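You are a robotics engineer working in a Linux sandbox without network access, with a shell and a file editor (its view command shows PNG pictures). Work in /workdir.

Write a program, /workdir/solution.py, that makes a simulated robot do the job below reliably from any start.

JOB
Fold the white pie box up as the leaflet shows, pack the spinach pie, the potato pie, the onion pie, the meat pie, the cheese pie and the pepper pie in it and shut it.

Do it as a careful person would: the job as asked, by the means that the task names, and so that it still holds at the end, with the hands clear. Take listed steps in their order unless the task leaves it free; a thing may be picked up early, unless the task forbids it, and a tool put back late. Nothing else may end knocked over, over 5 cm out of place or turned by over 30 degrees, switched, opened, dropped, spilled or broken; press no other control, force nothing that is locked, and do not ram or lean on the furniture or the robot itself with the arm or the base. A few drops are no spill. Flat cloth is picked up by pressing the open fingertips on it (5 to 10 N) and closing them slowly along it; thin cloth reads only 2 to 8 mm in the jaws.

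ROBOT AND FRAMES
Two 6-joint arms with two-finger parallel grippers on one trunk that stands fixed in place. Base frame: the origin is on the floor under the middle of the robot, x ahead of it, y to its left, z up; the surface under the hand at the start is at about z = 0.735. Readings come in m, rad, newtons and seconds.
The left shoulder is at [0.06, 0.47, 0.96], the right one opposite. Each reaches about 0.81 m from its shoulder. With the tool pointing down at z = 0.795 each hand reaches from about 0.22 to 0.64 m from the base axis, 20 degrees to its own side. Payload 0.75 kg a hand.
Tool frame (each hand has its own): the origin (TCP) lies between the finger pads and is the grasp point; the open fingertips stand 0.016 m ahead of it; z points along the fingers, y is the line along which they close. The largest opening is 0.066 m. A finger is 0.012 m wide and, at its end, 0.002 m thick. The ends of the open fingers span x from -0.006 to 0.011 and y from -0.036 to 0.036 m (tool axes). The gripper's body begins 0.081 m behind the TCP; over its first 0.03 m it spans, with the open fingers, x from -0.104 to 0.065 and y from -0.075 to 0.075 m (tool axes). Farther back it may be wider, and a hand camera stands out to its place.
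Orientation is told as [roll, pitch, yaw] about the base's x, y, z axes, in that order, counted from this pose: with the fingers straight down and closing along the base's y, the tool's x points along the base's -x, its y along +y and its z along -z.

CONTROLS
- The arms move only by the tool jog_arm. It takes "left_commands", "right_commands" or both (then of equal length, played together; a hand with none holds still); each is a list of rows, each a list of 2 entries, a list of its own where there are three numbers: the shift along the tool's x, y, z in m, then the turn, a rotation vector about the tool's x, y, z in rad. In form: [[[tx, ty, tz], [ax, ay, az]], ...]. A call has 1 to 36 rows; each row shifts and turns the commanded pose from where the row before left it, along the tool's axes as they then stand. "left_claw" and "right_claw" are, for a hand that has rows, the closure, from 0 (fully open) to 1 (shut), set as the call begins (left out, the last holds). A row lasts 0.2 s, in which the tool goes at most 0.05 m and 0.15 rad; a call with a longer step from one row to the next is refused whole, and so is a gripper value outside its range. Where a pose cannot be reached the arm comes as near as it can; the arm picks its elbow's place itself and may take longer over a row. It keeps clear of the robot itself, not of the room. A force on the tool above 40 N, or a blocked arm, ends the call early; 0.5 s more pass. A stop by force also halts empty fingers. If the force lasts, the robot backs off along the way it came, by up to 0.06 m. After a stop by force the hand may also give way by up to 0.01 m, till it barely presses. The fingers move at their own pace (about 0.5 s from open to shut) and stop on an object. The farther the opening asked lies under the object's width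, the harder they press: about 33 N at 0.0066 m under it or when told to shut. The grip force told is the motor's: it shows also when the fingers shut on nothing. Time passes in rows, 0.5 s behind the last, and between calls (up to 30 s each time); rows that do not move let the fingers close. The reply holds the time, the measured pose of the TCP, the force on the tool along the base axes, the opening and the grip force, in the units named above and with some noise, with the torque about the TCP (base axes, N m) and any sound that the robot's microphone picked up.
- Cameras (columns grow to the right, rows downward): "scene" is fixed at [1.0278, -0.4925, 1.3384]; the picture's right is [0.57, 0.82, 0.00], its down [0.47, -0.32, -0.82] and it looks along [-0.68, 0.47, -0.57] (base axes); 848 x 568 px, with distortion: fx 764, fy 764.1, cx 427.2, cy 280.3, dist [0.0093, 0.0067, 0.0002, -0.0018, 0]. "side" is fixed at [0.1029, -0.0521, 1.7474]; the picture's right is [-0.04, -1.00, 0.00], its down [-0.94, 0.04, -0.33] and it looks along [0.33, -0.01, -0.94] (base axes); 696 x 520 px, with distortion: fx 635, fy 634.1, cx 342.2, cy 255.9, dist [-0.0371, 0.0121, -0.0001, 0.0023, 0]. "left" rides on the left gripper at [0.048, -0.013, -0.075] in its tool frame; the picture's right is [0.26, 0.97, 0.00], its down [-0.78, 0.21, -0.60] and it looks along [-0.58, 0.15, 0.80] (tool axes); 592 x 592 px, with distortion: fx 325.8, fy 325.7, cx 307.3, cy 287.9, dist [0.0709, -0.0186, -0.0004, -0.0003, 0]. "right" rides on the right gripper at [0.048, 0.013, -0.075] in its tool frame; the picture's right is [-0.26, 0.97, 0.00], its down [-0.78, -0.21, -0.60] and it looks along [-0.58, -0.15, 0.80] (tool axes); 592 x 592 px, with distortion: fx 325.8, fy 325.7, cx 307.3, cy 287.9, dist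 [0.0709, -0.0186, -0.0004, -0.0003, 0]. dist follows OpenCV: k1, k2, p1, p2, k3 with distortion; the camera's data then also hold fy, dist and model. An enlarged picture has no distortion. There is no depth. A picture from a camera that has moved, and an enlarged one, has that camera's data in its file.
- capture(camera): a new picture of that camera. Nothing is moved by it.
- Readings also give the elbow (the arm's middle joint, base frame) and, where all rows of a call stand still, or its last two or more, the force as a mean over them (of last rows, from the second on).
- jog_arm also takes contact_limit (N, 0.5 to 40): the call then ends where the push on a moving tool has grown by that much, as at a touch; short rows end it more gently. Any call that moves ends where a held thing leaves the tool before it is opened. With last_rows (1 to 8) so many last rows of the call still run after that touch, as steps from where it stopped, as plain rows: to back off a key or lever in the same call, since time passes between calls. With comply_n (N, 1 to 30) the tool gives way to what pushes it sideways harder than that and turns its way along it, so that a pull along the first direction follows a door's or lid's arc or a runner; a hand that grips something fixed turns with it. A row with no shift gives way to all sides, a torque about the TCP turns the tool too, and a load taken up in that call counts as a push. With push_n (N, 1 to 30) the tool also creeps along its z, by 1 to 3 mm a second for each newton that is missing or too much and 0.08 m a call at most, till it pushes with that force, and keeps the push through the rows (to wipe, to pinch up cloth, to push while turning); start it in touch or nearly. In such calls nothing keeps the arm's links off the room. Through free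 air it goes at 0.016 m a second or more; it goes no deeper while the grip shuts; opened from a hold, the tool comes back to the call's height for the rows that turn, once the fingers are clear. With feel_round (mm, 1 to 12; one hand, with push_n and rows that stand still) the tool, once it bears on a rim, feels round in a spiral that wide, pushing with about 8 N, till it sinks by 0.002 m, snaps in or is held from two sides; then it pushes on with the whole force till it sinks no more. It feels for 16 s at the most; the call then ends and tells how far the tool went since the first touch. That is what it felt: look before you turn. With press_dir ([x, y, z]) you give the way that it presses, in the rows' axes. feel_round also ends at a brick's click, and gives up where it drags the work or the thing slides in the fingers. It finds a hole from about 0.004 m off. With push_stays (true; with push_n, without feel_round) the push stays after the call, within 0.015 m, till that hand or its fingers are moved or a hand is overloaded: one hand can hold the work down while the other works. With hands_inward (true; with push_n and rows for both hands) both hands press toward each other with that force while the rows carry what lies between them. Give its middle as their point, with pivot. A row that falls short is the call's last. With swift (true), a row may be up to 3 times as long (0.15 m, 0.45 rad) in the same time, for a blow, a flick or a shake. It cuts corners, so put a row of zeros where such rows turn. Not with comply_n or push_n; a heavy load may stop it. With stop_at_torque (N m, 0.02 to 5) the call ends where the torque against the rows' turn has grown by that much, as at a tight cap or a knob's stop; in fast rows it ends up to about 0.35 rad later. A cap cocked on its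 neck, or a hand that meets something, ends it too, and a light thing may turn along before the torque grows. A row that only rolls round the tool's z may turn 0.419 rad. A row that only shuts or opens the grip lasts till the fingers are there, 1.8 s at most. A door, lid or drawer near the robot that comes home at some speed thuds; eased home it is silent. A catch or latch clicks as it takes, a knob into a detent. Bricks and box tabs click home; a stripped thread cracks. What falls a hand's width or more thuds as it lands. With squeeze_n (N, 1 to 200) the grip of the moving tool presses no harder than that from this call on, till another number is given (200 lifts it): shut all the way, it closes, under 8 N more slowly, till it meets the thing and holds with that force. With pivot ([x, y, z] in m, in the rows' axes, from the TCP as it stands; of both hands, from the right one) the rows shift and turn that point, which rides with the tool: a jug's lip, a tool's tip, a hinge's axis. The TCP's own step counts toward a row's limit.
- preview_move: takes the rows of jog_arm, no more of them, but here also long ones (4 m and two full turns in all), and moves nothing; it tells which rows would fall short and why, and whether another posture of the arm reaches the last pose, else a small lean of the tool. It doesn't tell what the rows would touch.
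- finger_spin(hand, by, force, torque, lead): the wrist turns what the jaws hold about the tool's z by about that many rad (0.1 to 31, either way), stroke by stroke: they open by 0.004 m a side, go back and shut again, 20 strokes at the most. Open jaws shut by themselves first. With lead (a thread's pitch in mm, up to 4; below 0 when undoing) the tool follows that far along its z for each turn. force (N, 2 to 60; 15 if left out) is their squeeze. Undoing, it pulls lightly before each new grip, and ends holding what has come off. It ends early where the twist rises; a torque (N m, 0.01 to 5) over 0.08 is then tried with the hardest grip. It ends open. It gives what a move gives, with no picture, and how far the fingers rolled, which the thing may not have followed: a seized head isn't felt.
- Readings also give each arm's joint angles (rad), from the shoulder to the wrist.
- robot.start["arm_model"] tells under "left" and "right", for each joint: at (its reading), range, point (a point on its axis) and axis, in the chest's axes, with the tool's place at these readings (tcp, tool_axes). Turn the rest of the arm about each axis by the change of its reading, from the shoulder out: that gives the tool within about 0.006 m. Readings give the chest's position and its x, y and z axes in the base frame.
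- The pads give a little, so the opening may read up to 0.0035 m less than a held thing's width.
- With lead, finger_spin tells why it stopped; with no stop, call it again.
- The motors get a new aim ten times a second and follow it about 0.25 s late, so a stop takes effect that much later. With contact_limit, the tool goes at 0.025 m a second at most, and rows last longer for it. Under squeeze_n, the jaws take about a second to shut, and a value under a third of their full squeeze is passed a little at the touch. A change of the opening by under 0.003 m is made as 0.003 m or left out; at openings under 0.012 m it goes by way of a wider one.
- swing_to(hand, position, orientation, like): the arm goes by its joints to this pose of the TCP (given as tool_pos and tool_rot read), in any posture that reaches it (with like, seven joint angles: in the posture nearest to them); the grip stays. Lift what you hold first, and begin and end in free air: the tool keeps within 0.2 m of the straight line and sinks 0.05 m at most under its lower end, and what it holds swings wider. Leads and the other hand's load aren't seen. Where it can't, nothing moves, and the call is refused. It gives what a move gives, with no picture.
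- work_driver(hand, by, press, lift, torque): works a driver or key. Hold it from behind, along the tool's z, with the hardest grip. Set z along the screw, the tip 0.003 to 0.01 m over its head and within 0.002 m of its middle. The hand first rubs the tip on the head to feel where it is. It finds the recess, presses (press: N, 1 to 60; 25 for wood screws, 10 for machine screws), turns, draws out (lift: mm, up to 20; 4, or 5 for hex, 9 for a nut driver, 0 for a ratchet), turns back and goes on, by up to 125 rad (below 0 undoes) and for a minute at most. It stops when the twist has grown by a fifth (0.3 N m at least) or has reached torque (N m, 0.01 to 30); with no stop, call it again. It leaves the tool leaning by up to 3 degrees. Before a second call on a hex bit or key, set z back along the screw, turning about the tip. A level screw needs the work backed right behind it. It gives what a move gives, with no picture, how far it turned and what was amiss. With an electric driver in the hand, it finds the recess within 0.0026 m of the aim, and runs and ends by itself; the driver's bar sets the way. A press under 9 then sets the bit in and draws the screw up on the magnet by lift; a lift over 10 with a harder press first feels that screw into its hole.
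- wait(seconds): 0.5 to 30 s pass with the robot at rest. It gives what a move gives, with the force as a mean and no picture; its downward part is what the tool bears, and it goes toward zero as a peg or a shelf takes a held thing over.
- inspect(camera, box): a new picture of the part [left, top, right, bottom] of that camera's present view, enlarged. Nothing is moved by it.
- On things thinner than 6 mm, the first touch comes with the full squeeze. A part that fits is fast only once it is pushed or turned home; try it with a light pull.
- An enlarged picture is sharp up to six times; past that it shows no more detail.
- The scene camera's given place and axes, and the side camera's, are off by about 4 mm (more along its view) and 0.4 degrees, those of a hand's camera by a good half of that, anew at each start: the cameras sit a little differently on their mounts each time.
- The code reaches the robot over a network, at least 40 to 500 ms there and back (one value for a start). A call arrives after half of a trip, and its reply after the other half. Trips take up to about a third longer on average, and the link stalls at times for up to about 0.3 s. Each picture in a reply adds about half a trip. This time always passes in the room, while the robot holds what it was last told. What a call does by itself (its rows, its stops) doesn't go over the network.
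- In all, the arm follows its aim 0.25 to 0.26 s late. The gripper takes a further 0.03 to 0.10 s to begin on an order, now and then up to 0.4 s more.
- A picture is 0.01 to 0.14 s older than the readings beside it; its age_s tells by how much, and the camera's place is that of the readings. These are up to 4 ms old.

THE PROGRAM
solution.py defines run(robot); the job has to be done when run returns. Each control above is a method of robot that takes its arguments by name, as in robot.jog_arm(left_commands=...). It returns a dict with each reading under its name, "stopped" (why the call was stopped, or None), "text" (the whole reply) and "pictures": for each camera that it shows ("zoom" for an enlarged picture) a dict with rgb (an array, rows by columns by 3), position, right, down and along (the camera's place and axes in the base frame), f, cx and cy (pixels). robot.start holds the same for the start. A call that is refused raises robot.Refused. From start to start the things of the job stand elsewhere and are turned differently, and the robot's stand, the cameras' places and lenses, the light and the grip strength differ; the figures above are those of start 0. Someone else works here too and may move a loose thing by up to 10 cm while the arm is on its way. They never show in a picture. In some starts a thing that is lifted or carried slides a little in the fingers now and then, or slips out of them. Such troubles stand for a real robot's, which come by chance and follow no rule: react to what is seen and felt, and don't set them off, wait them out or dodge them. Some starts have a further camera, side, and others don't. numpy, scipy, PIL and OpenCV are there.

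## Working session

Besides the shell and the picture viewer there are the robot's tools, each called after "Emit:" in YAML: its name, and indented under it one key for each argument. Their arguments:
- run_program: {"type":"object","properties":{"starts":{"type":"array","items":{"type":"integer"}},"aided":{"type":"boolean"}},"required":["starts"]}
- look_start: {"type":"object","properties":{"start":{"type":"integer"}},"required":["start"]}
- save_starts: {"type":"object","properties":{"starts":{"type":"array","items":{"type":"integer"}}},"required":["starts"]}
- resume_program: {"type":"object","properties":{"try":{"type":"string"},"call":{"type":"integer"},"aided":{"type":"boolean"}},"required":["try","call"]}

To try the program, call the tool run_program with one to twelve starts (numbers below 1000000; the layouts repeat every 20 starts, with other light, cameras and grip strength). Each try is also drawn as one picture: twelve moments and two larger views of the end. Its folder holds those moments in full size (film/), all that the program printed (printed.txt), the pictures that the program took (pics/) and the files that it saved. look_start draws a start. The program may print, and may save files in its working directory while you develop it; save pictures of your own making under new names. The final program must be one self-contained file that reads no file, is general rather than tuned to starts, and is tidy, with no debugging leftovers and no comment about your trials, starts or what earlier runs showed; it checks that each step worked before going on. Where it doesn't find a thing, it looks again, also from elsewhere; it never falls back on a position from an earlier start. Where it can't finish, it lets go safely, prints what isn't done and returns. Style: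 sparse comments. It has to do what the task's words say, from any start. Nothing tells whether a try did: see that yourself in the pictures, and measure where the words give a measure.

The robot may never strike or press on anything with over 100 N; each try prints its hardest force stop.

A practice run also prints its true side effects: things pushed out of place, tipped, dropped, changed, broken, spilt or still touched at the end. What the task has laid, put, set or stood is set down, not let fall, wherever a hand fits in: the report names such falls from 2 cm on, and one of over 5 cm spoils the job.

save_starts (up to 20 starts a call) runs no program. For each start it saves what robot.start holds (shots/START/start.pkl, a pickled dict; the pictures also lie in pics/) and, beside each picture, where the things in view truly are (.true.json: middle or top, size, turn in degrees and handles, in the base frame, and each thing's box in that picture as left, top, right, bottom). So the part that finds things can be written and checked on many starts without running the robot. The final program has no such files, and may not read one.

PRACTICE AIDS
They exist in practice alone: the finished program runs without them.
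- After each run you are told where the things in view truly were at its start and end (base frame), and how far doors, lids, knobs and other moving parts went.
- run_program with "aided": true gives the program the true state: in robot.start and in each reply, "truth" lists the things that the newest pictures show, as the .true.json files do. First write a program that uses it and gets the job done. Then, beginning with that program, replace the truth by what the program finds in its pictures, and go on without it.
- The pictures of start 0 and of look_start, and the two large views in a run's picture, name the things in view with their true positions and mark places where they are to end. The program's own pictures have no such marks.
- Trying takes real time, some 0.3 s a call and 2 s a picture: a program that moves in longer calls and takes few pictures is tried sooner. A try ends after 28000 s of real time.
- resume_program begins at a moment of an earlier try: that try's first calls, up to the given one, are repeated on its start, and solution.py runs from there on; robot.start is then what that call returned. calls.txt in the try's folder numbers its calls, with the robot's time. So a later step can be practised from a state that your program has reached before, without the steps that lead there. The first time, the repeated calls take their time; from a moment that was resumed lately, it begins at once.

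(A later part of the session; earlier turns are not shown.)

```bash
cd /workdir && cat src/d_arm.py src/e_cal.py src/f_job.py
```

```text
STIFFNESS = np.array([140.0, 265.0, 260.0, 55.0, 80.0, 10.0])
THINNEST = {'card': 0.0008, 'pie': 0.025}
# By how much a joint trails its aim: a bias, its friction, and the growth of both with the hand's reach.
LAG = np.array([[0, 2.3, 0, 0], [-8, 20, -48, 26], [0, 6.7, 0, 0], [0, 3, 0, 0], [0, 3.8, 0, 0], [0, 3, 0, 0]]) / 1000
LAG_SPREAD = np.array([[1.5, 0.6, 0, 0], [5, 1.5, 20, 4], [4, 0.7, 15, 0], [8, 0.5, 0, 0], [4, 0.6, 0, 0], [8, 0.5, 0, 0]]) / 1000


class Trouble(Exception):
    pass


class Slipped(Trouble):
    pass


def need(condition, otherwise):
    if not condition:
        raise Trouble(otherwise)


class Arm:
    """One arm: its command, what it reads, where it truly is, and the friction by which it trails."""

    def __init__(self, name, start):
        self.name = name
        self.chain = Chain(start['arm_model'][name], np.array(start['chest position']))
        self.offset, self.base, self.hand = np.zeros(6), np.eye(4), np.eye(4)
        self.lag, self.lag_cov = LAG.copy(), np.array([np.diag(s) ** 2 for s in LAG_SPREAD])
        self.heading, self.load = np.zeros(6), None
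        self.take(start)
        self.cmd, self.q_cmd, self.q_goal = self.read.copy(), self.q.copy(), self.q.copy()
        self.mount = inv(self.read) @ View(start['pictures'][name]).T

    def take(self, reply):
        self.read = pose(reply[self.name + '_tool_pos'],
                         Rot.from_euler('xyz', reply[self.name + '_tool_rot']).as_matrix() @ DOWN)
        self.q = self.chain.ik(self.read, np.array(reply[self.name + '_joint angles'])[self.chain.keep])[0]
        self.opening = reply[self.name + '_opening']

    def true(self, q):
        return self.base @ self.chain.fk(q + self.offset) @ self.hand

    @property
    def at(self):
        return self.true(self.q)

    @property
    def goal(self):
        return self.true(self.q_goal)

    @property
    def camera(self):
        return self.at @ self.mount

    def set_errors(self, x):
        self.offset, self.base, self.hand = x[:6], pose(x[6:9], rotv(x[9:12])), pose(x[12:15], rotv(x[15:18]))

    def solve(self, T, q):
        q, miss = self.chain.ik(inv(self.base) @ T @ inv(self.hand), q + self.offset)
        return q - self.offset, miss

    def posture(self, T):
        """Joint angles for a pose with the elbow up and the wrist bent down; None if there are none."""
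        for twist, roll in product((0.0, 1.4, -1.4), (0.0, 2.0, -2.0)):
            q, miss = self.solve(T, np.array([0.7, 0.6, 1.4, twist, 1.0, roll]))
            if miss < 0.001 and q[4] > 0:
                return q
        return None

    def joints(self, path):
        """Joint angles along a path of true poses."""
        out, q = [], self.q_goal
        for T in path:
            q, miss = self.solve(T, q)
            need(miss < 0.004, f'the {self.name} hand cannot reach {T[:3, 3].round(3).tolist()}')
            out.append(q)
        return out

    def aims(self, qs, forces):
        """Joint aims that lead each moving joint by its friction, and by the force that the fingertips are to give."""
        out = []
        for q, force in zip(qs, forces):
            self.heading = np.clip(self.heading + (q - self.q_goal) / 0.001, -1, 1)
            self.q_goal = q
            T, J = self.chain.jac(q)
            give = J.T @ np.r_[force, np.cross(T[:3, 2] * TIP, force)] / STIFFNESS
            if force[2] < -1:
                self.heading[1:3] = np.sign(give[1:3])
            out.append(q + (self.lag * self.lag_terms(J)).sum(1) + give)
        return out

    def lag_terms(self, J):
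        reach = -J[2, 1] - 0.48
        return np.c_[np.ones(6), self.heading, np.full(6, reach), self.heading * reach]

    def learn(self, moved):
        """Updates the friction estimate after a move through free air."""
        for j, h in enumerate(self.lag_terms(self.chain.jac(self.q)[1])):
            P = self.lag_cov[j] + np.diag([LAG_SPREAD[j, 0] * 0.35, 0, 0, 0]) ** 2
            noise = 0.002 if abs(moved[j]) > 0.003 else 0.002 + self.lag[j, 1]
            gain = P @ h / (h @ P @ h + noise ** 2)
            self.lag[j] += gain * np.clip(self.q_cmd[j] - self.q[j] - h @ self.lag[j], -0.03, 0.03)
            self.lag_cov[j] = P - np.outer(gain, h @ P)


def padded(items, count):
    return items + [items[-1]] * (count - len(items))


class Rig:
    """Both arms, moved in true poses."""

    def __init__(self, robot):
        self.robot = robot
        self.left, self.right = Arm('left', robot.start), Arm('right', robot.start)
        self.arms = (self.left, self.right)
        self.reply = robot.start

    def take(self, reply):
        self.reply = reply
        for arm in self.arms:
            if arm.name + '_tool_pos' in reply:
                arm.take(reply)

    def play(self, joints, claws=None, forces=None, free=True, rest=1, **options):
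        """Plays lists of joint angles, one a row, for one arm or both."""
        count = max(len(qs) for qs in joints.values()) + rest
        aims, before = {}, {arm: arm.q for arm in joints}
        for arm, qs in joints.items():
            push = list(np.reshape((forces or {}).get(arm, np.zeros(3)), (-1, 3)))
            aims[arm] = arm.aims(padded(qs, count), padded(push, count))
        options.update({arm.name + '_claw': float(c) for arm, c in (claws or {}).items()})
        waiting = [{arm: aims[arm][i] for arm in joints} for i in range(count)]
        for _ in range(20):
            waiting = self.send(waiting, options)
            if not waiting:
                break
        if free and not forces:
            for arm in joints:
                arm.learn(arm.q - before[arm])

    def send(self, waiting, options):
        """Sends one call's worth of joint aims and gives back those that are still to be played."""
        last, steps = {arm: arm.q_cmd for arm in waiting[0]}, []
        for aim_ in waiting:
            jumps = [inv(arm.chain.fk(last[arm])) @ arm.chain.fk(q) for arm, q in aim_.items()]
            parts = max(len(line(np.eye(4), D, 0.043, 0.13)) for D in jumps)
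            steps += [{arm: last[arm] + (q - last[arm]) * (k + 1) / parts for arm, q in aim_.items()} for k in range(parts)]
            last = aim_
        rows, poses = {}, {}
        for arm in last:
            poses[arm] = [arm.cmd] + [arm.chain.fk(step[arm]) for step in steps[:36]]
            moves = [inv(A) @ B for A, B in zip(poses[arm], poses[arm][1:])]
            rows[arm.name + '_commands'] = [[D[:3, 3].tolist(), logr(D[:3, :3]).tolist()] for D in moves]
        try:
            self.take(self.robot.jog_arm(**rows, **options))
        except self.robot.Refused as refusal:
            self.halt(last, Trouble(f'a move was refused: {refusal}'))
        stopped = str(self.reply['stopped'] or '')
        log_stop(self.reply)  # dev
        for arm in last:
            arm.cmd, arm.q_cmd = (arm.read.copy(), arm.q.copy()) if stopped else (poses[arm][-1], steps[:36][-1][arm])
        for arm in self.arms:
            if arm.load and (arm.opening < THINNEST[arm.load] or arm.load == 'pie' and 'left the tool' in stopped):
                lost, arm.load = arm.load, None
                self.halt(last, Slipped(f'the {lost} slipped out of the {arm.name} hand'))
        if not stopped:
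            return steps[36:]
        if 'left the tool' not in stopped:
            self.halt(last, Trouble('a hand ran into something'))
        row = re.search(r'row (\d+)', stopped)
        return steps[min(int(row.group(1)) if row else 1, len(steps)) - 1:]

    def halt(self, arms, trouble):
        for arm in arms:
            arm.q_goal = arm.q.copy()
        raise trouble

    def follow(self, paths, **options):
        return self.play({arm: arm.joints(path) for arm, path in paths.items()}, **options)

    def go(self, arm, *stops, step=0.03, claw=None, force=None, **options):
        """Moves one hand in straight lines through the given poses."""
        path, T = [], arm.goal
        for stop in stops:
            path += line(T, stop, step, min(0.12, step * 8))
            T = stop
        return self.follow({arm: path}, claws=None if claw is None else {arm: claw},
                           forces=None if force is None else {arm: force}, **options)

    def swing(self, goals, claws=None, rest=1):
        """Moves hands to poses by their joints; for free air."""
        ends = {arm: arm.posture(T) for arm, T in goals.items()}
        for arm, q in ends.items():
            need(q is not None, f'the {arm.name} hand cannot reach {goals[arm][:3, 3].round(3).tolist()}')
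        n = max(int(np.max(np.abs(q - arm.q_goal) / [0.06, 0.06, 0.08, 0.12, 0.12, 0.12])) + 1 for arm, q in ends.items())
        return self.play({arm: list(np.linspace(arm.q_goal, q, n + 1)[1:]) for arm, q in ends.items()}, claws, rest=rest)

    def settle(self, arm, T, within=0.0012, tries=3):
        for _ in range(tries):
            if apart(arm.at, T) < within:
                break
            arm.q_goal = arm.q.copy()
            self.go(arm, T, step=0.01)

    def grip(self, arm, claw, rows=3, **options):
        return self.play({arm: [arm.q_goal] * rows}, claws={arm: claw}, free=False, rest=0, **options)

    def shut(self, arm, **options):
        """Shuts the fingers and waits till they stand; gives their opening."""
        for _ in range(6):
            before = arm.opening
            self.grip(arm, 1, **options)
            if abs(arm.opening - before) < 0.0007:
                break
        return arm.opening

    def picture(self, name):
        self.take(self.robot.capture(camera=name))
        return View(self.reply['pictures'][name])


ERROR_SPREAD = np.array([0.03, 0.03, 0.03, 0.07, 0.07, 0.07] + [0.006] * 3 + [0.008] * 3 + [0.0004] * 3 + [0.004] * 3)


def flat_pose(x, y, yaw):
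    return pose([x, y, TABLE + CARD / 2], rotv(EZ * yaw))


def place_of(T):
    return dict(x=T[0, 3], y=T[1, 3], yaw=np.degrees(np.arctan2(T[1, 0], T[0, 0])))


class Survey:
    """Finds the arms' errors, and the blank's place, from the hands' pictures of the flat blank."""

    def __init__(self, arms, blank):
        self.arms, self.blank, self.shots = arms, blank, []
        self.errors = np.zeros((len(arms), len(ERROR_SPREAD)))

    def add(self, arm, view, guess):
        """Takes a picture in if the outline fits it."""
        C, (P, target, n), share = fit_flat(view, inv(arm.camera) @ guess)
        if share < 0.85 or len(P) < 80:
            return False

        def misfit(x):
            return ((view.pixels(apply(C @ pose(x[:3], rotv(x[3:])), P)) - target) * n).sum(1)
        J = np.array([misfit(1e-5 * e) - misfit(-1e-5 * e) for e in np.eye(6)]).T / 2e-5
        centre = apply(inv(C), np.zeros(3))
        A = np.block([[np.eye(3), np.cross(np.eye(3), centre).T * -1], [np.zeros((3, 3)), np.eye(3)]])
        cov = np.linalg.inv(J.T @ J + np.eye(6)) + A @ np.diag([0.0005] * 3 + [0.002] * 3) ** 2 @ A.T
        self.shots.append((arm, arm.q.copy(), C, np.linalg.cholesky(np.linalg.inv(cov)).T))
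        return True

    def solve(self):
        """Sets the arms' errors; gives how badly the worst picture agrees, in its own spreads."""
        x, y, yaw = place_of(self.blank).values()
        start = np.r_[self.errors.ravel(), x, y, np.radians(yaw)]

        def misfit(values):
            self.errors, self.blank = values[:-3].reshape(len(self.arms), -1), flat_pose(*values[-3:])
            for arm, errors in zip(self.arms, self.errors):
                arm.set_errors(errors * ERROR_SPREAD)
            out = [values[:-3], values[-3:] - start[-3:]]
            for arm, q, C, weight in self.shots:
                D = inv(arm.true(q) @ arm.mount @ C) @ self.blank
                out.append(weight @ np.r_[D[:3, 3], logr(D[:3, :3])])
            return np.concatenate(out)
        fit = least_squares(misfit, start, loss='soft_l1', f_scale=2.5, x_scale='jac', max_nfev=15)
        return np.sqrt((misfit(fit.x)[len(start):].reshape(-1, 6) ** 2).mean(1)).max()


FINGER = np.array([0.0031, 0.0, TIP])
PARK = {'left': pose([0.33, 0.36, 0.98], aim(-40, 0)), 'right': pose([0.33, -0.33, 0.98], aim(40, 0))}
# Where the left hand looks at the flat blank from: x and y beside its middle, z, heading, lean and roll.
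SURVEY = ((-0.09, 0.02, 0.95, -15, 5, 0), (-0.06, 0.07, 0.88, -10, 15, 0), (-0.02, 0.02, 0.86, -50, 20, -100),
          (0.03, -0.03, 0.87, -70, 25, -160), (0.05, 0.0, 0.86, -70, 30, -30), (-0.02, 0.0, 0.86, -90, 25, 0),
          (-0.06, 0.08, 0.87, -125, 20, 20))
RESTING = dict(x=0.007, y=0.007, yaw=2, roll=0.5, pitch=1.5, rise=0.0007)
CARRIED = dict(x=0.016, y=0.008, yaw=2, roll=3, pitch=3.5, rise=0.003)
LEVEL = dict(roll=0.0, pitch=0.0, rise=0.0)
SIDES, EARS, HEELS, WINGS = ([(kind, 1), (kind, -1)] for kind in ('side', 'ear', 'heel', 'wing'))


def claw_for(opening):
    return float(np.clip(1 - opening / 0.066, 0, 1))


def finger_points(opening, length=0.06):
    """Points on the edges of both fingers, in the tool's frame."""
    t = np.arange(0, length, 0.002)
    return np.vstack([np.c_[x, s * y, TIP - t] for s in (-1, 1) for x in (-0.0016 - 0.357 * t, 0.0079 + 0.2 * t)
                      for y in (opening / 2 + 0.096 * t, opening / 2 + 0.002 + 0.44 * t)])


def lowest_point(R, opening):
    """The middle of the fingertips' lowest edge."""
    P = finger_points(opening, 0.001)
    height = P @ R[2]
    return P[height < height.min() + 0.0005].mean(0)


def spreads(state, loose):
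    """How far each value of a state may be off; folds that lie hidden in the box are left out."""
    hidden = EARS * (state['inner'] > 60) + (WINGS + HEELS + ['lip']) * (state['back'] + state['lid'] > 150)
    tilted = abs(state['roll']) > 10 or abs(state['pitch']) > 5
    return {**(CARRIED if tilted else RESTING), **{name: loose.get(name, 2) for name in FOLDS if name not in hidden}}


class Job:
    """What the robot knows of the box, and the ways in which it looks at it and handles it."""

    def __init__(self, robot):
        self.rig = Rig(robot)
        self.left, self.right = self.rig.arms
        self.fixed = {name: View(p) for name, p in robot.start['pictures'].items() if name in ('scene', 'side')}
        self.corrections, self.held = {}, {}
        self.state = dict.fromkeys((*POSE_KEYS, *FOLDS), 0.0)

    @property
    def box(self):
        return placed(self.state)['floor']

    def park(self, *arms):
        self.rig.swing({arm: PARK[arm.name] for arm in arms})

    def find_flat(self):
        """Looks for the flat blank with the fixed cameras and, from place to place, with the left hand's."""
        rig, arm = self.rig, self.left
        views = [(view, view.T) for view in map(rig.picture, self.fixed)]
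        rig.swing({self.right: PARK['right']}, claws={self.right: 0})
        for x, y in ((0.33, 0.08), (0.3, 0.2), (0.4, 0.0)):
            rig.swing({arm: pose([x, y, 0.98], aim(-15, 5))}, claws={arm: 0}, rest=2)
            view = rig.picture(arm.name)
            views.append((view, view.T))
            for guess in (find_blank(views), find_blank(views[-1:])):
                _, (P, _, _), share = fit_flat(view, inv(view.T) @ guess)
                if share > 0.8 and len(P) > 80:
                    return guess
        raise Trouble('the flat box was not found')

    def calibrate(self):
        rig, survey = self.rig, Survey(self.rig.arms, self.find_flat())
        x0, y0 = min(survey.blank[0, 3], 0.45), survey.blank[1, 3]
        stops = {arm: [pose([x0 + x, middle + y * s, z], aim(heading * s, lean, roll * s)) for x, y, z, heading, lean, roll in SURVEY]
                 for arm, s, middle in ((self.left, 1, y0), (self.right, -1, min(y0 - 0.04, 0.0)))}
        for arm in rig.arms:
            views = []
            for T in stops[arm]:
                if arm.posture(T) is not None:
                    rig.swing({arm: T}, rest=2)
                    view = rig.picture(arm.name)
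                    if not views:
                        arm.mount = fit_mount([view], inv(arm.read) @ view.T, arm.opening)
                    if survey.add(arm, view, survey.blank) or survey.add(arm, view, find_blank([(view, arm.camera)])):
                        views.append(view)
                        survey.solve()
            log(arm.name, len(views), short(place_of(survey.blank)))  # dev
            need(len(views) >= 4, f'the {arm.name} hand could not make out the flat box')
            arm.mount = fit_mount(views, arm.mount, arm.opening)
            self.park(arm)
        self.state.update(place_of(survey.blank))
        views = {name: self.enlarged(name) for name in self.fixed}
        rig.swing({self.left: stops[self.left][0]}, rest=2)
        need(survey.add(self.left, rig.picture('left'), survey.blank) and survey.solve() < 2.5, 'the flat box moved while it was measured')
        log('cal', survey.solve(), survey.errors * ERROR_SPREAD * 1000)  # dev
        self.state.update(place_of(survey.blank))
        for name, view in views.items():
            self.calibrate_fixed(name, view)

    def calibrate_fixed(self, name, view):
        if view is None:
            return
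        match = Match([Sight(view, view.T, (0.004, 0.007))], self.state, dict(x=0.008, y=0.008, yaw=1))
        match.search_pose(['x', 'y', 'yaw'])
        match.refine((7, 4))
        camera = self.box @ inv(placed(match.state)['floor']) @ match.sights[0].camera
        match = Match([Sight(view, camera, (0.004, 0.007))], self.state, dict(x=1e-5))
        match.refine((4, 3, 3))
        count, share = match.support()
        log(name, round(count), round(share, 2))  # dev
        if count > 60 and share > 0.6:
            self.corrections[name] = match.sights[0].camera @ inv(view.T)

    def enlarged(self, name):
        """A fixed camera's picture of the box alone, or None where that is out of its view."""
        view = self.fixed[name]
        px = view.pixels(apply(inv(view.T), np.vstack([apply(F, CORNERS[panel]) for panel, F in placed(self.state).items()])))
        low, high = np.maximum(px.min(0) - 25, 0), np.minimum(px.max(0) + 25, view.size)
        if (high - low).min() < 60:
            return None
        return View(self.rig.robot.inspect(camera=name, box=[int(a) for a in (*low, *high)])['pictures']['zoom'])

    def fixed_sights(self, take):
        views = {name: take(name) for name in self.corrections}
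        return [Sight(view, self.corrections[name] @ view.T, (0.002, 0.003)) for name, view in views.items() if view]

    def look(self, arm, loose=None):
        """Measures the box with a hand's camera and the fixed ones; loose gives the spread of folds that are in doubt."""
        state = self.state if self.held else {**self.state, **LEVEL}
        spread = spreads(state, loose or {})
        own = Sight(self.rig.picture(arm.name), arm.camera, (0.0005, 0.001))
        sights = [own] + self.fixed_sights(self.enlarged)
        match = Match(sights, state, spread).fit()
        if match.support()[1] < 0.75:
            sights = [own] + self.fixed_sights(self.rig.picture)
            wider = Match(sights, search_table(sights, state), spread).fit()
            match = wider if wider.support()[1] > match.support()[1] + 0.03 else match
        log_look(self, arm, sights, state, spread, match)  # dev
        need(match.support()[1] > 0.55, 'the box is not to be seen as it should be')
        self.state = match.state

    def approach(self, arm, target, loose=None, claw=0):
        """Brings a hand to a pose that goes with the box and looks from there, again if the box lies elsewhere."""
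        for _ in range(3):
            T = target()
            self.rig.swing({arm: T}, claws={arm: claw})
            self.look(arm, loose)
            if apart(target(), T) < 0.025:
                break

    def overlook(self, arm, v, loose=None):
        """Looks down on the box, v mm along its middle line."""
        R, spot = aim(-20 if arm is self.left else 45, 8), apply(arm.mount, unit([0, -0.27, 1]) * 0.33)
        self.approach(arm, lambda: self.tip(0, v, 0, self.box[:3, :3].T @ R, spot), loose)

    def tip(self, u, v, z, R, point=FINGER):
        """The tool pose that puts a point of the fingers at (u, v) on the box and z over the table, in mm."""
        R = self.box[:3, :3] @ R
        return pose(apply(self.box, [u / 1000, v / 1000, z / 1000 - CARD / 2]) - R @ point, R)

    def clasp(self, name, along, radius, skew=0.0, flip=1):
        """A tool pose on a panel: the fingers on both faces, pointing at its crease from radius mm."""
        R = rotv(EZ * np.radians(skew)) @ np.c_[-flip * EY, flip * EZ, -EX]
        return crease(name, along) @ pose(EX * radius / 1000 - R @ FINGER, R)

    def against(self, name, state, R, along, radius, opening=0.0, level=False, finger=1):
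        """The tool pose in which a fingertip, radius mm from a panel's crease, touches its outer face."""
        F = placed(state)[name]
        spot = apply(F @ crease(name, along), EX * radius / 1000)
        T = pose(spot - R @ (FINGER + finger * EY * opening / 2), R)
        fingers = finger_points(opening)
        fingers = fingers[finger * fingers[:, 1] >= 0] if opening else fingers
        way = F[:3, 2] * [1, 1, not level]
        for _ in range(3):
            P = apply(inv(F) @ T, fingers)
            depth = P[_inside(PANELS[name][2], P[:, :2], 0.001), 2].max(initial=-0.004) + CARD / 2
            T = pose(-way * depth / (way @ way)) @ T
        return T

    def take(self, arm, name, local, angle=-90, opening=0.04, standoff=0.055, look=True):
        """Grips a panel by its faces, which lifts it to the given angle if it lies below that."""
        def stops():
            F = placed(self.state)[name]
            end = placed({**self.state, name: max(angle, self.state[name])})[name] @ local
            astride = pose(apply(F @ local, FINGER) - apply(end, FINGER)) @ end
            away = F[:3, :3] @ local[:3, 2] * -standoff
            return pose(away) @ astride, pose(away * 0.8) @ astride, astride, end
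        rig = self.rig
        for _ in range(3 if look else 1):
            if look:
                self.approach(arm, lambda: stops()[0], claw=claw_for(opening))
            else:
                rig.swing({arm: stops()[0]}, claws={arm: claw_for(opening)})
            rig.go(arm, *stops()[1:3], step=0.015)
            rig.go(arm, stops()[3], claw=1, squeeze_n=200, free=False, rest=2)
            if arm.opening > 0.004:
                rig.shut(arm)
            log('take', name, arm.opening)  # dev
            if THINNEST['card'] < arm.opening < 0.0045:
                self.state[name], self.held[arm], arm.load = max(angle, self.state[name]), (name, local), 'card'
                return
            rig.grip(arm, claw_for(opening))
            rig.go(arm, stops()[0], step=0.018, free=False)
        raise Trouble(f'the {arm.name} hand got no hold of the card')

    def move(self, *changes, pace=1.0):
        """Takes the box through the given states; each hand that holds a panel goes with it."""
        paths, states = {arm: [] for arm in self.held}, [self.state]
        for change in changes:
            start, frames = states[-1], placed(states[-1])
            now = {arm: inv(frames[panel]) @ (paths[arm][-1] if paths[arm] else arm.goal)
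                   for arm, (panel, _) in self.held.items()}

            def hands(s):
                frames = placed(between(start, change, s))
                return {arm: frames[panel] @ blend(now[arm], local, s) for arm, (panel, local) in self.held.items()}
            probes = [hands(s) for s in np.linspace(0, 1, 5)]
            count = max(sum(len(line(a[arm], b[arm], 0.003, 0.022)) for a, b in zip(probes, probes[1:])) for arm in paths)
            for s in np.linspace(0, 1, int(np.ceil(count / 5 / pace)) + 1)[1:]:
                states.append(between(start, change, s))
                for arm, T in hands(s).items():
                    paths[arm].append(T)
        joints = {arm: arm.joints(path) for arm, path in paths.items()}
        try:
            self.rig.play(joints, free=False)
            self.state = states[-1]
        except Trouble:
            self.state = states[1 + np.argmin(sum(np.abs(np.array(qs) - arm.q).sum(1) for arm, qs in joints.items()))]
            raise

    def let_go(self, arm, opening=0.03, standoff=0.055):
        del self.held[arm]
        arm.load = None
        self.rig.grip(arm, claw_for(opening), rows=2)
        self.rig.go(arm, back(arm.goal, standoff), step=0.018)

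    def press(self, spots, force, opening=0.03):
        """Sets fingertips on the flat card, at (u, v, tool axes) for each hand, and presses."""
        rig = self.rig
        at = {arm: self.tip(u, v, 3, self.box[:3, :3].T @ R, lowest_point(R, opening)) for arm, (u, v, R) in spots.items()}
        rig.swing({arm: up(T, 0.075) for arm, T in at.items()}, claws={arm: claw_for(opening) for arm in at})
        rig.follow({arm: line(arm.goal, up(T, 0.012), 0.022) + line(up(T, 0.012), T, 0.005) for arm, T in at.items()}, free=False)
        rig.follow({arm: [T] * 2 for arm, T in at.items()}, forces={arm: -EZ * force for arm in at})

    def lift(self, *arms):
        self.rig.follow({arm: line(arm.goal, up(arm.goal, 0.08), 0.022) for arm in arms}, free=False)

    def stand_clear(self):
        """Lays the box down, lets go of it and parks both hands."""
        rig = self.rig
        self.held = {arm: hold for arm, hold in self.held.items() if arm.load}
        if self.held:
            with suppress(Trouble):
                self.move(LEVEL)
        self.held = {}
        for arm in rig.arms:
            arm.load = None
        for arm in sorted(rig.arms, key=lambda arm: -arm.at[2, 3]):
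            with suppress(Trouble):
                rig.grip(arm, claw_for(arm.opening + 0.015), squeeze_n=200)
            for step in (back(np.eye(4), 0.025),) * 2 + (None,) * 4:
                if arm.goal[2, 3] < 0.93:
                    with suppress(Trouble):
                        rig.go(arm, up(arm.goal, 0.035) if step is None else arm.goal @ step, step=0.018, free=False, rest=0)
        for arm in rig.arms:
            with suppress(Trouble):
                self.park(arm)
```

```bash
cd /workdir && cat src/g_fold.py src/h_lid.py
```

```text
STATION = dict(x=0.41, y=0.055, yaw=0.0, **LEVEL)
WALL = ('side', -1)
# A crease keeps this share of the angle that it is folded to.
KEPT = 0.575
HANGING, STRAIGHT = dict(back=5.5, lid=5.5, lip=2), dict(back=0, lid=0, lip=0)


class Folding(Job):
    """The leaflet's steps up to the rolled front."""

    def drag(self, x, y):
        """Slides the flat blank square to a new place under the fingertips of both hands."""
        spots = {self.right: (-40, -130, aim(50, 15)), self.left: (30, 170, aim(-35, 10))}
        self.press(spots, 7)
        local = {arm: apply(inv(self.box), arm.goal[:3, 3]) for arm in spots}
        goal = flat_pose(x, y, 0)
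        way = line(self.box, goal, 0.014, 0.045)
        pull = 3 * unit(goal[:3, 3] - self.box[:3, 3] + 1e-9) - 7 * EZ
        self.rig.follow({arm: [pose(apply(B, local[arm]), spots[arm][2]) for B in way] for arm in spots},
                        forces={arm: pull for arm in spots})
        self.state.update(place_of(goal))
        self.lift(*spots)

    def find_table_edge(self):
        arm = self.left
        for x, y in ((0.36, 0.33), (0.33, 0.41), (0.4, 0.27)):
            self.rig.swing({arm: pose([x, y, 0.95], aim(10, 5))}, claws={arm: 0})
            edge = table_edge(self.rig.picture(arm.name), arm.camera)
            if edge is not None:
                log('edge', edge)  # dev
                return edge
        raise Trouble('the edge of the table was not found')

    def take_lip(self):
        """Slides the lip out over the edge of the table, where the left hand can grip it."""
        rig, arm = self.rig, self.left
        y = self.find_table_edge() - 0.322
        self.overlook(arm, 100)
        for _ in range(4):
            self.drag(STATION['x'], y)
            self.park(self.right)
            self.approach(arm, lambda: self.tip(0, 270, 130, aim(-90, 10)), claw=0)
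            if abs(self.state['x'] - STATION['x']) < 0.025 and abs(self.state['y'] - y) < 0.005 and abs(self.state['yaw']) < 3.5:
                break
        else:
            raise Trouble('the box would not slide to the edge of the table')
        rig.swing({arm: self.tip(0, 390, 90, aim(-90, 65, -90))}, claws={arm: claw_for(0.04)}, rest=0)
        self.take(arm, 'lip', self.clasp('lip', 0, 11, flip=-1), angle=12, look=False)
        self.move(HANGING)

    def raise_far_side(self):
        arm, name, tilted = self.right, ('side', 1), {**STATION, **STRAIGHT}
        self.move(dict(STATION, x=0.43, roll=15), dict(tilted, x=0.425, roll=30), dict(x=0.345, roll=75))
        self.take(arm, name, self.clasp(name, -70, 22, -17, 1), angle=12, opening=0.052)
        self.move({**tilted, name: 60, 'x': 0.35, 'roll': 75}, {name: 146, 'x': 0.413, 'roll': 40})
        peek(self, 'folded', (50, 0, 0), 0.2)  # dev
        self.rig.robot.wait(seconds=4)
        self.move({name: 146 * KEPT, 'x': 0.373, 'roll': 62})
        self.let_go(arm)
        self.rig.swing({arm: pose([0.33, -0.2, 0.98], aim(40, 10))})
        self.move(dict(x=0.425, roll=30), {**STATION, **HANGING, 'x': 0.42})

    def raise_near_side(self):
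        arm, tilted = self.right, {**STATION, **STRAIGHT, 'x': 0.42}
        self.move(dict(tilted, roll=-30), dict(roll=-58))
        self.take(arm, WALL, self.clasp(WALL, -74, 27, 20, -1), angle=12, opening=0.052)
        self.move({**tilted, WALL: 60, 'roll': -30}, {**STATION, **HANGING, WALL: 110, 'x': 0.39}, {WALL: 144, 'x': 0.375})
        peek(self, 'folded', (-50, 0, 0), 0.2)  # dev
        self.rig.robot.wait(seconds=4)
        self.move({**STATION, WALL: 146 * KEPT})

    def raise_sides(self):
        left, right = self.left, self.right
        low = [name for name in SIDES if self.state[name] < 65]
        if low:
            self.take_lip()
            if ('side', 1) in low:
                self.raise_far_side()
            self.move({**STATION, **HANGING}) if WALL not in low else self.raise_near_side()
            self.let_go(left, 0.02, 0.06)
            self.state.update(STRAIGHT)
            self.lift(left)
            if right in self.held:
                self.let_go(right)
            self.park(right)
            self.overlook(left, 50, dict.fromkeys(low, 30))
        need(min(self.state[name] for name in SIDES) > 65, 'a side does not stand')

    def take_wall(self, arm, opening=0.04):
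        """Grips the near side as a handle for the box."""
        local = self.clasp(WALL, 52, 18, -28, 1) if arm is self.left else self.clasp(WALL, 62, 18, 25, -1)
        self.take(arm, WALL, local, angle=82, opening=opening)

    def fetch(self, arm, x, y):
        """Brings the box back by its near side if it has strayed from a place."""
        if np.hypot(self.state['x'] - x, self.state['y'] - y) > 0.03 or abs(self.state['yaw']) > 9:
            self.take_wall(arm, 0.03)
            self.move(dict(STATION, x=x, y=y))
            self.let_go(arm, 0.025)
            self.overlook(arm, 30, {WALL: 8})

    def push_ear(self, arm, name, R, to, radius):
        """A fingertip folds an ear past upright, so that it springs back to upright."""
        rig, side, path = self.rig, ('side', name[1]), []
        for angle in np.linspace(self.state[name] - 18, to, 18):
            state = {**self.state, name: angle, side: self.state[side] - 4 * max(0, angle - 90) / 75}
            path.append(self.against(name, state, self.box[:3, :3] @ R, name[1] * 108.5, radius, level=True))
        rig.swing({arm: up(path[0], 0.06)}, claws={arm: 1}, rest=0)
        rig.go(arm, path[0], step=0.02, rest=0)
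        rig.follow({arm: path}, free=False)
        peek(self, f'{name}', (60 * name[1], 100 if name[0] == 'heel' else -100, 0), 0.13)  # dev
        rig.robot.wait(seconds=4)
        rig.follow({arm: path[:-10:-1] + line(path[-9], up(path[-9], 0.06), 0.02)}, free=False)
        self.state[name] = to * KEPT

    def square(self, arm, name, R):
        """Pushes a side that leans out back upright."""
        end = self.against(name, {**self.state, name: 97}, self.box[:3, :3] @ R, -70, 22, level=True)
        start = pose(self.box[:3, 0] * name[1] * 0.028) @ end
        self.rig.go(arm, up(start, 0.05), start, step=0.025, rest=0)
        self.rig.go(arm, end, step=0.006, free=False)
        self.rig.go(arm, start, up(start, 0.05), step=0.02, free=False, rest=0)
        self.state[name] = 82

    def fold_heels(self):
        left, right = self.left, self.right
        self.fetch(left, STATION['x'], STATION['y'])
        low = [name for name in HEELS if self.state[name] < 80]
        if low:
            self.rig.swing({left: self.tip(20, 170, 110, aim(-60, 22))}, rest=0)
            self.press({right: (0, -30, aim(88, 38))}, 9, 0.066)
            for name in low:
                self.approach(left, lambda: self.tip(20 * name[1], 170, 110, aim(-60, 15)), {**dict.fromkeys(SIDES, 6), ('heel', 1): 6})
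                self.push_ear(left, name, aim(-60 if name[1] > 0 else -85, 22), 165, 33)
            self.lift(right)
            self.park(right)
            self.state[WALL] -= 10 * (('heel', -1) in low)
            self.overlook(left, 50, {**dict.fromkeys(SIDES, 10), **dict.fromkeys(low, 30)})
        need(min(self.state[name] for name in HEELS) > 80, 'a back ear is not folded in')

    def fold_ears(self):
        left, right = self.left, self.right
        self.fetch(left, STATION['x'], STATION['y'])
        low = [name for name in EARS if self.state[name] < 70]
        if low:
            self.press({left: (0, 35, aim(-90, 35))}, 9, 0.066)
            for name in low:
                self.approach(right, lambda: self.tip(0, -160, 110, aim(65, 15)), {**dict.fromkeys(SIDES, 6), ('ear', 1): 6})
                if name[1] > 0:
                    self.push_ear(right, name, aim(70, 28), 142, 37)
                    self.square(right, ('side', 1), aim(70, 28))
                else:
                    self.push_ear(right, name, aim(85, 20), 142, 35)
                    self.state[WALL] = max(self.state[WALL], 75)
            self.lift(left)
            self.park(left)
            self.overlook(right, -40, {**dict.fromkeys(SIDES, 8), **dict.fromkeys(low, 30)})
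        need(min(self.state[name] for name in EARS) > 70, 'a front ear is not folded in')

    def raise_front(self):
        """The left hand tips the box by its near side, so that the right one can grip the front and fold it up."""
        right, station = self.right, dict(STATION, y=0.08)
        self.move({**station, 'roll': -25, WALL: 88})
        self.take(right, 'inner', self.clasp('inner', -50, 17, 5, 1), angle=35, standoff=0.045)
        self.move({**station, WALL: 91, 'front': 50, 'top': 0, 'inner': 5}, dict(front=88, inner=0))
        self.rig.robot.wait(seconds=3)
        self.move(dict(front=55))
        self.let_go(right, 0.03, 0.04)
        self.state.update(front=42, inner=5)
        peek(self, 'front up', (-50, -100, 0), 0.2)  # dev

    def roll_front(self):
        """One finger pushes the front upright and over; then both fingers come down astride it."""
        rig, arm, left = self.rig, self.right, self.left
        fresh = self.state['top'] + self.state['inner'] < 40

        def push(front, bend, lean, radius):
            R = self.box[:3, :3] @ aim(90, lean, 90)
            if fresh:
                return self.against('inner', {**self.state, 'front': front, 'top': bend * 0.75, 'inner': bend * 0.25}, R, -45, radius, 0.04)
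            return self.against('front', {**self.state, 'front': front}, R, -45, radius + 13, 0.04)
        rig.follow({left: [left.goal] * 2}, forces={left: -8 * EZ})
        front = self.state['front'] + 10
        start = pose(self.box[:3, :3] @ [0, -0.015, 0]) @ push(front - 6, 0, 40, 21)
        rig.go(arm, pose([0, -0.02, 0.05]) @ start, start, claw=claw_for(0.04))
        path = [push(angle, 0, 40 - 5 * s, 21 + 2 * s) for angle, s in np.linspace((front, 0), (90, 1), 7)]
        path += [push(90, bend, 35 - bend / 3, 23 + bend / 60) for bend in (15, 30, 45, 60) if fresh]
        rig.follow({arm: path + line(path[-1], self.tip(-48, -85, 50 if fresh else 36, aim(0, 3)), 0.006, 0.08)}, free=False)
        peek(self, 'over', (-30, -100, 0), 0.15)  # dev
        rig.go(arm, self.tip(-48, -86, 9, aim(0, 18)), step=0.006, free=False)
        rig.go(arm, self.tip(-48, -93.1, 9, aim(0, 18)), step=0.003, claw=1, squeeze_n=40, free=False, rest=4)
        self.pinch_roll()
        self.state.update({'front': 90, 'top': 66, 'inner': 114, **dict.fromkeys(EARS + SIDES, 90)})

    def pinch_roll(self):
        """A hard pinch lays the inner wall against the front; a light one then lets it slide."""
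        rig, arm = self.rig, self.right
        opening = rig.shut(arm, squeeze_n=40)
        peek(self, f'pinch {arm.opening}', (-30, -100, 0), 0.15)  # dev
        need(0.006 < opening < 0.0115, 'the front did not roll over')
        rig.grip(arm, claw_for(0.013), rows=1)
        rig.grip(arm, 1, squeeze_n=12, rows=7)

    def click_tabs(self):
        """The left hand presses the roll down while the right one keeps it together; gives whether it clicked."""
        rig, left, right = self.rig, self.left, self.right
        self.approach(left, lambda: self.tip(45, 40, 60, aim(-90, 25)), {'top': 5, 'inner': 5})
        R = aim(-90, 69, -90)
        end = lowest_point(R, 0)
        rig.go(left, self.tip(40, 10, 110, aim(-90, 50), end), claw=1)
        rig.swing({left: self.tip(40, -30, 100, R, end)})
        clicks = 0
        for v in (-98, -95, -101):
            ridge = self.tip(40, v, 48, R, end)
            rig.go(left, up(ridge, 0.03), up(ridge, 0.012), step=0.01)
            rig.settle(left, up(ridge, 0.008))
            rig.go(left, up(ridge, -0.004), step=0.003, free=False)
            clicks += rig.reply['text'].count('click')
            for force in (8, 15, 21, 27, 33, 33):
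                if clicks < 2:
                    rig.follow({left: [left.goal], right: [right.goal]}, forces={left: -force * EZ, right: -12 * EZ}, rest=3)
                    clicks += rig.reply['text'].count('click')
                    peek(self, f'push {force} {right.opening} {where(self, right)} {where(self, left, end)}', (40, -95, 30), 0.08)  # dev
            rig.go(left, up(ridge, 0.03), free=False, rest=0)
            if clicks >= 2:
                break
            rig.go(right, right.goal, free=False)
            self.pinch_roll()
        rig.go(left, self.tip(40, -30, 110, R, end), free=False)
        return clicks >= 2

    def close_front(self):
        rig, left, right = self.rig, self.left, self.right
        if self.state['front'] < 84 or self.state['top'] + self.state['inner'] < 165:
            rig.swing({right: self.tip(-55, -200, 120, aim(95, 30, 90))}, rest=0)
            self.take_wall(left)
            if self.state['front'] < 30:
                self.raise_front()
            else:
                self.move({**STATION, 'y': 0.08, WALL: 91})
            self.roll_front()
            self.let_go(left, 0.025, 0.04)
            clicked = self.click_tabs()
            rig.go(right, pose([0, -self.state['y'], 0.001]) @ right.goal, step=0.015, free=False)
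            self.state.update(y=0.0, top=80, inner=100)
            rig.grip(right, 0.6, squeeze_n=200)
            rig.go(right, back(right.goal, 0.05))
            self.park(right)
            self.overlook(left, 20, {'front': 5 if clicked else 20})
        need(self.state['front'] > 84 and self.state['top'] + self.state['inner'] > 165, 'the front does not stay rolled')


PACKING = dict(x=0.39, y=-0.01)
# The strokes that lay a flap over: the opening in mm, the hand's tilt and the force on the standing finger.
FLAT = ((55, 22, 21), (45, 30, 21), (35, 35, 20), (25, 33, 17), (16, 24, 15), (16, 8, 13))
PARTLY = FLAT[:3] + ((29, 35, 18),)
# For each of the lid's flaps: where the box is held while it is bent and the grip that bends it,
# the grip and the strokes that crease it, the angle at which it then rests and the least that will do.
Flap = namedtuple('Flap', 'x bending creasing strokes rest least')
FLAPS = {('wing', -1): Flap(0.44, (288, 19, -68, -1), (240, 20, -15, 1), FLAT, 97, 86),
         ('wing', 1): Flap(0.39, (288, 19, 68, 1), (235, 20, -18, -1), FLAT, 97, 86),
         'lip': Flap(0.40, (0, 17, 0, -1), (0, 20, 0, 1), PARTLY, 71, 63)}
# The left fingertips' radius on the lid and their lean, by the angle between lid and table.
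BEHIND = np.array([(45, 165, 80), (100, 135, 70), (135, 105, 50), (156, 105, 38), (166, 105, 35), (181, 105, 28)])


class Closing(Folding):
    """The leaflet's steps on the lid."""

    def bend_flaps(self, names):
        """The right hand tips the lid up off the table, and the left one grips its flaps and bends them."""
        left = self.left
        self.move(dict(STATION, x=0.44, y=0.0, pitch=-16, back=-2, lid=-1))
        for name in names:
            self.move(dict(x=FLAPS[name].x, y=0.0, yaw=0.0, roll=0.0, pitch=-16))
            self.take(left, name, self.clasp(name, *FLAPS[name].bending), angle=5, opening=0.045, standoff=0.06)
            self.move({name: 108}, pace=1.5)
            self.rig.robot.wait(seconds=2)
            self.move({name: 63}, pace=1.5)
            self.let_go(left, 0.02, 0.06)
            self.state[name] = 57
        self.rig.swing({left: self.tip(0, 250, 120, aim(-90, 30))}, claws={left: 0.3})

    def crease_flap(self, name):
        """One finger stands on the lid while the other closes over the flap and lays it flat."""
        rig, arm, flap = self.rig, self.left, FLAPS[name]

        def stand(opening, tilt):
            anchor = min(42, 57.5 - 35 * np.cos(np.radians(self.state[name])))
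            R = (placed({**self.state, name: 90 + tilt})[name] @ self.clasp(name, *flap.creasing))[:3, :3]
            spot = apply(placed(self.state)['lid'] @ crease(name, flap.creasing[0]), [-anchor / 1000, 0, CARD / 2])
            return pose(spot - R @ lowest_point(R, opening / 1000), R)
        self.approach(arm, lambda: up(stand(66, 15), 0.06))
        rig.go(arm, up(stand(66, 15), 0.04), up(stand(66, 15), 0.008), step=0.012)
        rig.go(arm, stand(66, 15), step=0.004, free=False)
        inward = -(placed(self.state)['lid'] @ crease(name))[:3, 0]
        rig.go(arm, arm.goal, force=-20 * EZ, rest=2)
        for opening, tilt, force in flap.strokes:
            rig.go(arm, stand(opening, tilt), step=0.008, claw=1 - opening / 66, force=2 * inward - force * EZ)
        peek(self, 'flat', (0, 200, 0), 0.2)  # dev
        rig.robot.wait(seconds=4)
        rig.go(arm, arm.goal, force=-5 * EZ)
        rig.go(arm, up(stand(50, 10), 0.01), up(stand(50, 10), 0.06), claw=claw_for(0.05), free=False)
        self.state[name] = flap.rest
        self.overlook(arm, 230, {name: 20})

    def fold_flaps(self):
        left, right = self.left, self.right
        low = [name for name, flap in FLAPS.items() if self.state[name] < flap.least]
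        if low:
            self.rig.swing({left: self.tip(0, 250, 220, aim(-90, 30))}, claws={left: 0.3})
            self.take_wall(right)
            flat = [name for name in low if self.state[name] < 42]
            if flat:
                self.bend_flaps(flat)
            self.move(dict(STATION, back=0, lid=0, **PACKING))
            self.overlook(left, 230, dict.fromkeys(flat, 20))
            for name in low:
                for _ in range(3):
                    if 42 < self.state[name] < FLAPS[name].least:
                        self.crease_flap(name)
            self.let_go(right, 0.04, 0.06)
        need(all(self.state[name] > flap.least for name, flap in FLAPS.items()), 'a flap of the lid does not stand')

    def behind(self, state, radius, lean):
        return self.against('lid', state, rotv(EZ * np.radians(state['yaw'])) @ aim(-90, lean), 0, radius, 0.04, finger=0)

    def push_lid(self, start, *stops, count=6, **options):
        """The left fingertips push the lid from behind; a stop is a change of state, their radius and their lean."""
        path = []
        for change, *end in stops:
            for s in np.linspace(0, 1, count + 1)[1:]:
                path.append(self.behind(between(self.state, change, s), *(np.array(start) * (1 - s) + s * np.array(end))))
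            self.state, start = between(self.state, change, 1), end
        self.rig.follow({self.left: path}, free=False, **options)

    def raise_lid(self):
        """Lifts the lid by its near wing, then pushes the back upright from under it."""
        rig, left, right, wing = self.rig, self.left, self.right, ('wing', -1)
        self.fetch(right, **PACKING)
        self.press({right: (20, -38, aim(88, 21))}, 10, 0.066)
        if self.state['back'] < 17:
            self.take(left, wing, self.clasp(wing, 250, 18, -40, 1))
            self.move(dict(back=73, lid=6), pace=1.2)
            rig.robot.wait(seconds=2)
            self.move(dict(back=36, lid=2), pace=1.5)
            self.let_go(left, 0.025, 0.05)
            self.state.update(back=23, lid=0)
        self.approach(left, lambda: self.tip(0, 400, 220, aim(-90, 55)), {'back': 10}, claw=0.4)
        need(self.state['back'] + self.state['lid'] > 15, 'the lid does not stay off the table')
        under = up(self.behind(self.state, 160, 75), -0.012)
        rig.swing({left: pose(EY * 0.08) @ under})
        rig.go(left, under)
        self.push_lid((160, 75), (dict(back=72, lid=10), 110, 80), (dict(back=92, lid=10), 60, 70))
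        peek(self, 'up', (0, 100, 50), 0.25)  # dev
        rig.robot.wait(seconds=4)
        self.push_lid((60, 70), (dict(back=72, lid=8), 80, 80), (dict(back=45, lid=4), 100, 85), count=4)
        rig.go(left, pose(EY * 0.1) @ left.goal)
        self.lift(right)
        self.state.update(back=48, lid=2)
        self.overlook(right, 30, {'back': 15})
        need(self.state['back'] > 32, 'the back does not stand')

    def lower_lid(self, *lids, **options):
        for lid in lids:
            start, end = ([np.interp(angle, BEHIND[:, 0], column) for column in BEHIND.T[1:]]
                          for angle in (self.state['back'] + self.state['lid'], 90 + lid))
            self.push_lid(start, (dict(back=90, lid=lid), *end), **options)

    def tuck_lid(self):
        """The left hand lowers the lid while the right one holds the front and leads the lip in behind it."""
        rig, left, right = self.rig, self.left, self.right

        def horn(lean=45):
            return turn_about(apply(self.box, [0, -0.092, 0.040]), self.box[:3, 0], np.radians(lean - 45)) @ self.tip(0, -92, 37, aim(90, 45, 90))

        def behind(gap):
            radius, lean = (np.interp(self.state['back'] + self.state['lid'], BEHIND[:, 0], column) for column in BEHIND.T[1:])
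            return self.behind({**self.state, 'back': self.state['back'] - gap}, radius, lean)
        rig.swing({left: behind(20)}, claws={left: 0.4})
        self.approach(right, lambda: back(horn(), 0.06), {'back': 6}, claw=claw_for(0.036))
        rig.go(right, back(horn(), 0.025), horn(), step=0.012)
        rig.settle(right, horn())
        rig.grip(right, 1, squeeze_n=6, rows=4)
        need(0.009 < rig.shut(right, squeeze_n=6) < 0.021, 'the right hand got no hold of the front')
        rig.go(left, behind(8))
        self.state['back'] -= 8
        self.lower_lid(*[lid for lid in (10, 45) if lid > self.state['lid']], 66)
        peek(self, f'up {right.opening}', (0, 0, 50), 0.2)  # dev
        rig.go(right, horn(33), horn(20), step=0.008, free=False)
        self.lower_lid(76, 82, count=3, forces={left: -4 * EZ})
        peek(self, 'lid 82', (0, -60, 50), 0.12)  # dev
        rig.go(right, horn(33), horn(), step=0.008, free=False)
        self.lower_lid(87, count=3, forces={left: -4 * EZ})
        rig.grip(right, claw_for(right.opening + 0.004), squeeze_n=200)
        rig.go(right, up(back(right.goal, 0.04), 0.005), step=0.01, free=False)
        self.state['lip'] = 88

    def press_lid(self):
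        rig, left = self.rig, self.left
        self.lower_lid(91, count=3, forces={left: -14 * EZ})
        rig.robot.wait(seconds=10)
        peek(self, 'pressed', (0, -60, 50), 0.12)  # dev
        rig.go(left, left.goal, force=-3 * EZ)
        rig.go(left, up(left.goal, 0.03), step=0.01, free=False)
        peek(self, 'off', (0, 0, 50), 0.2)  # dev

    def shut(self):
        rig, left, right = self.rig, self.left, self.right
        if self.state['back'] + self.state['lid'] < 170:
            self.fetch(right, **PACKING)
            self.tuck_lid()
        else:
            self.approach(left, lambda: up(self.behind(self.state, 105, 28), 0.06), claw=0.4)
            rig.go(left, self.behind(self.state, 105, 28), step=0.01)
        self.press_lid()
        self.park(left)
        self.overlook(right, 0, {'back': 3, 'lid': 4})
        need(self.state['back'] + self.state['lid'] > 179, 'the lid does not stay down')
```

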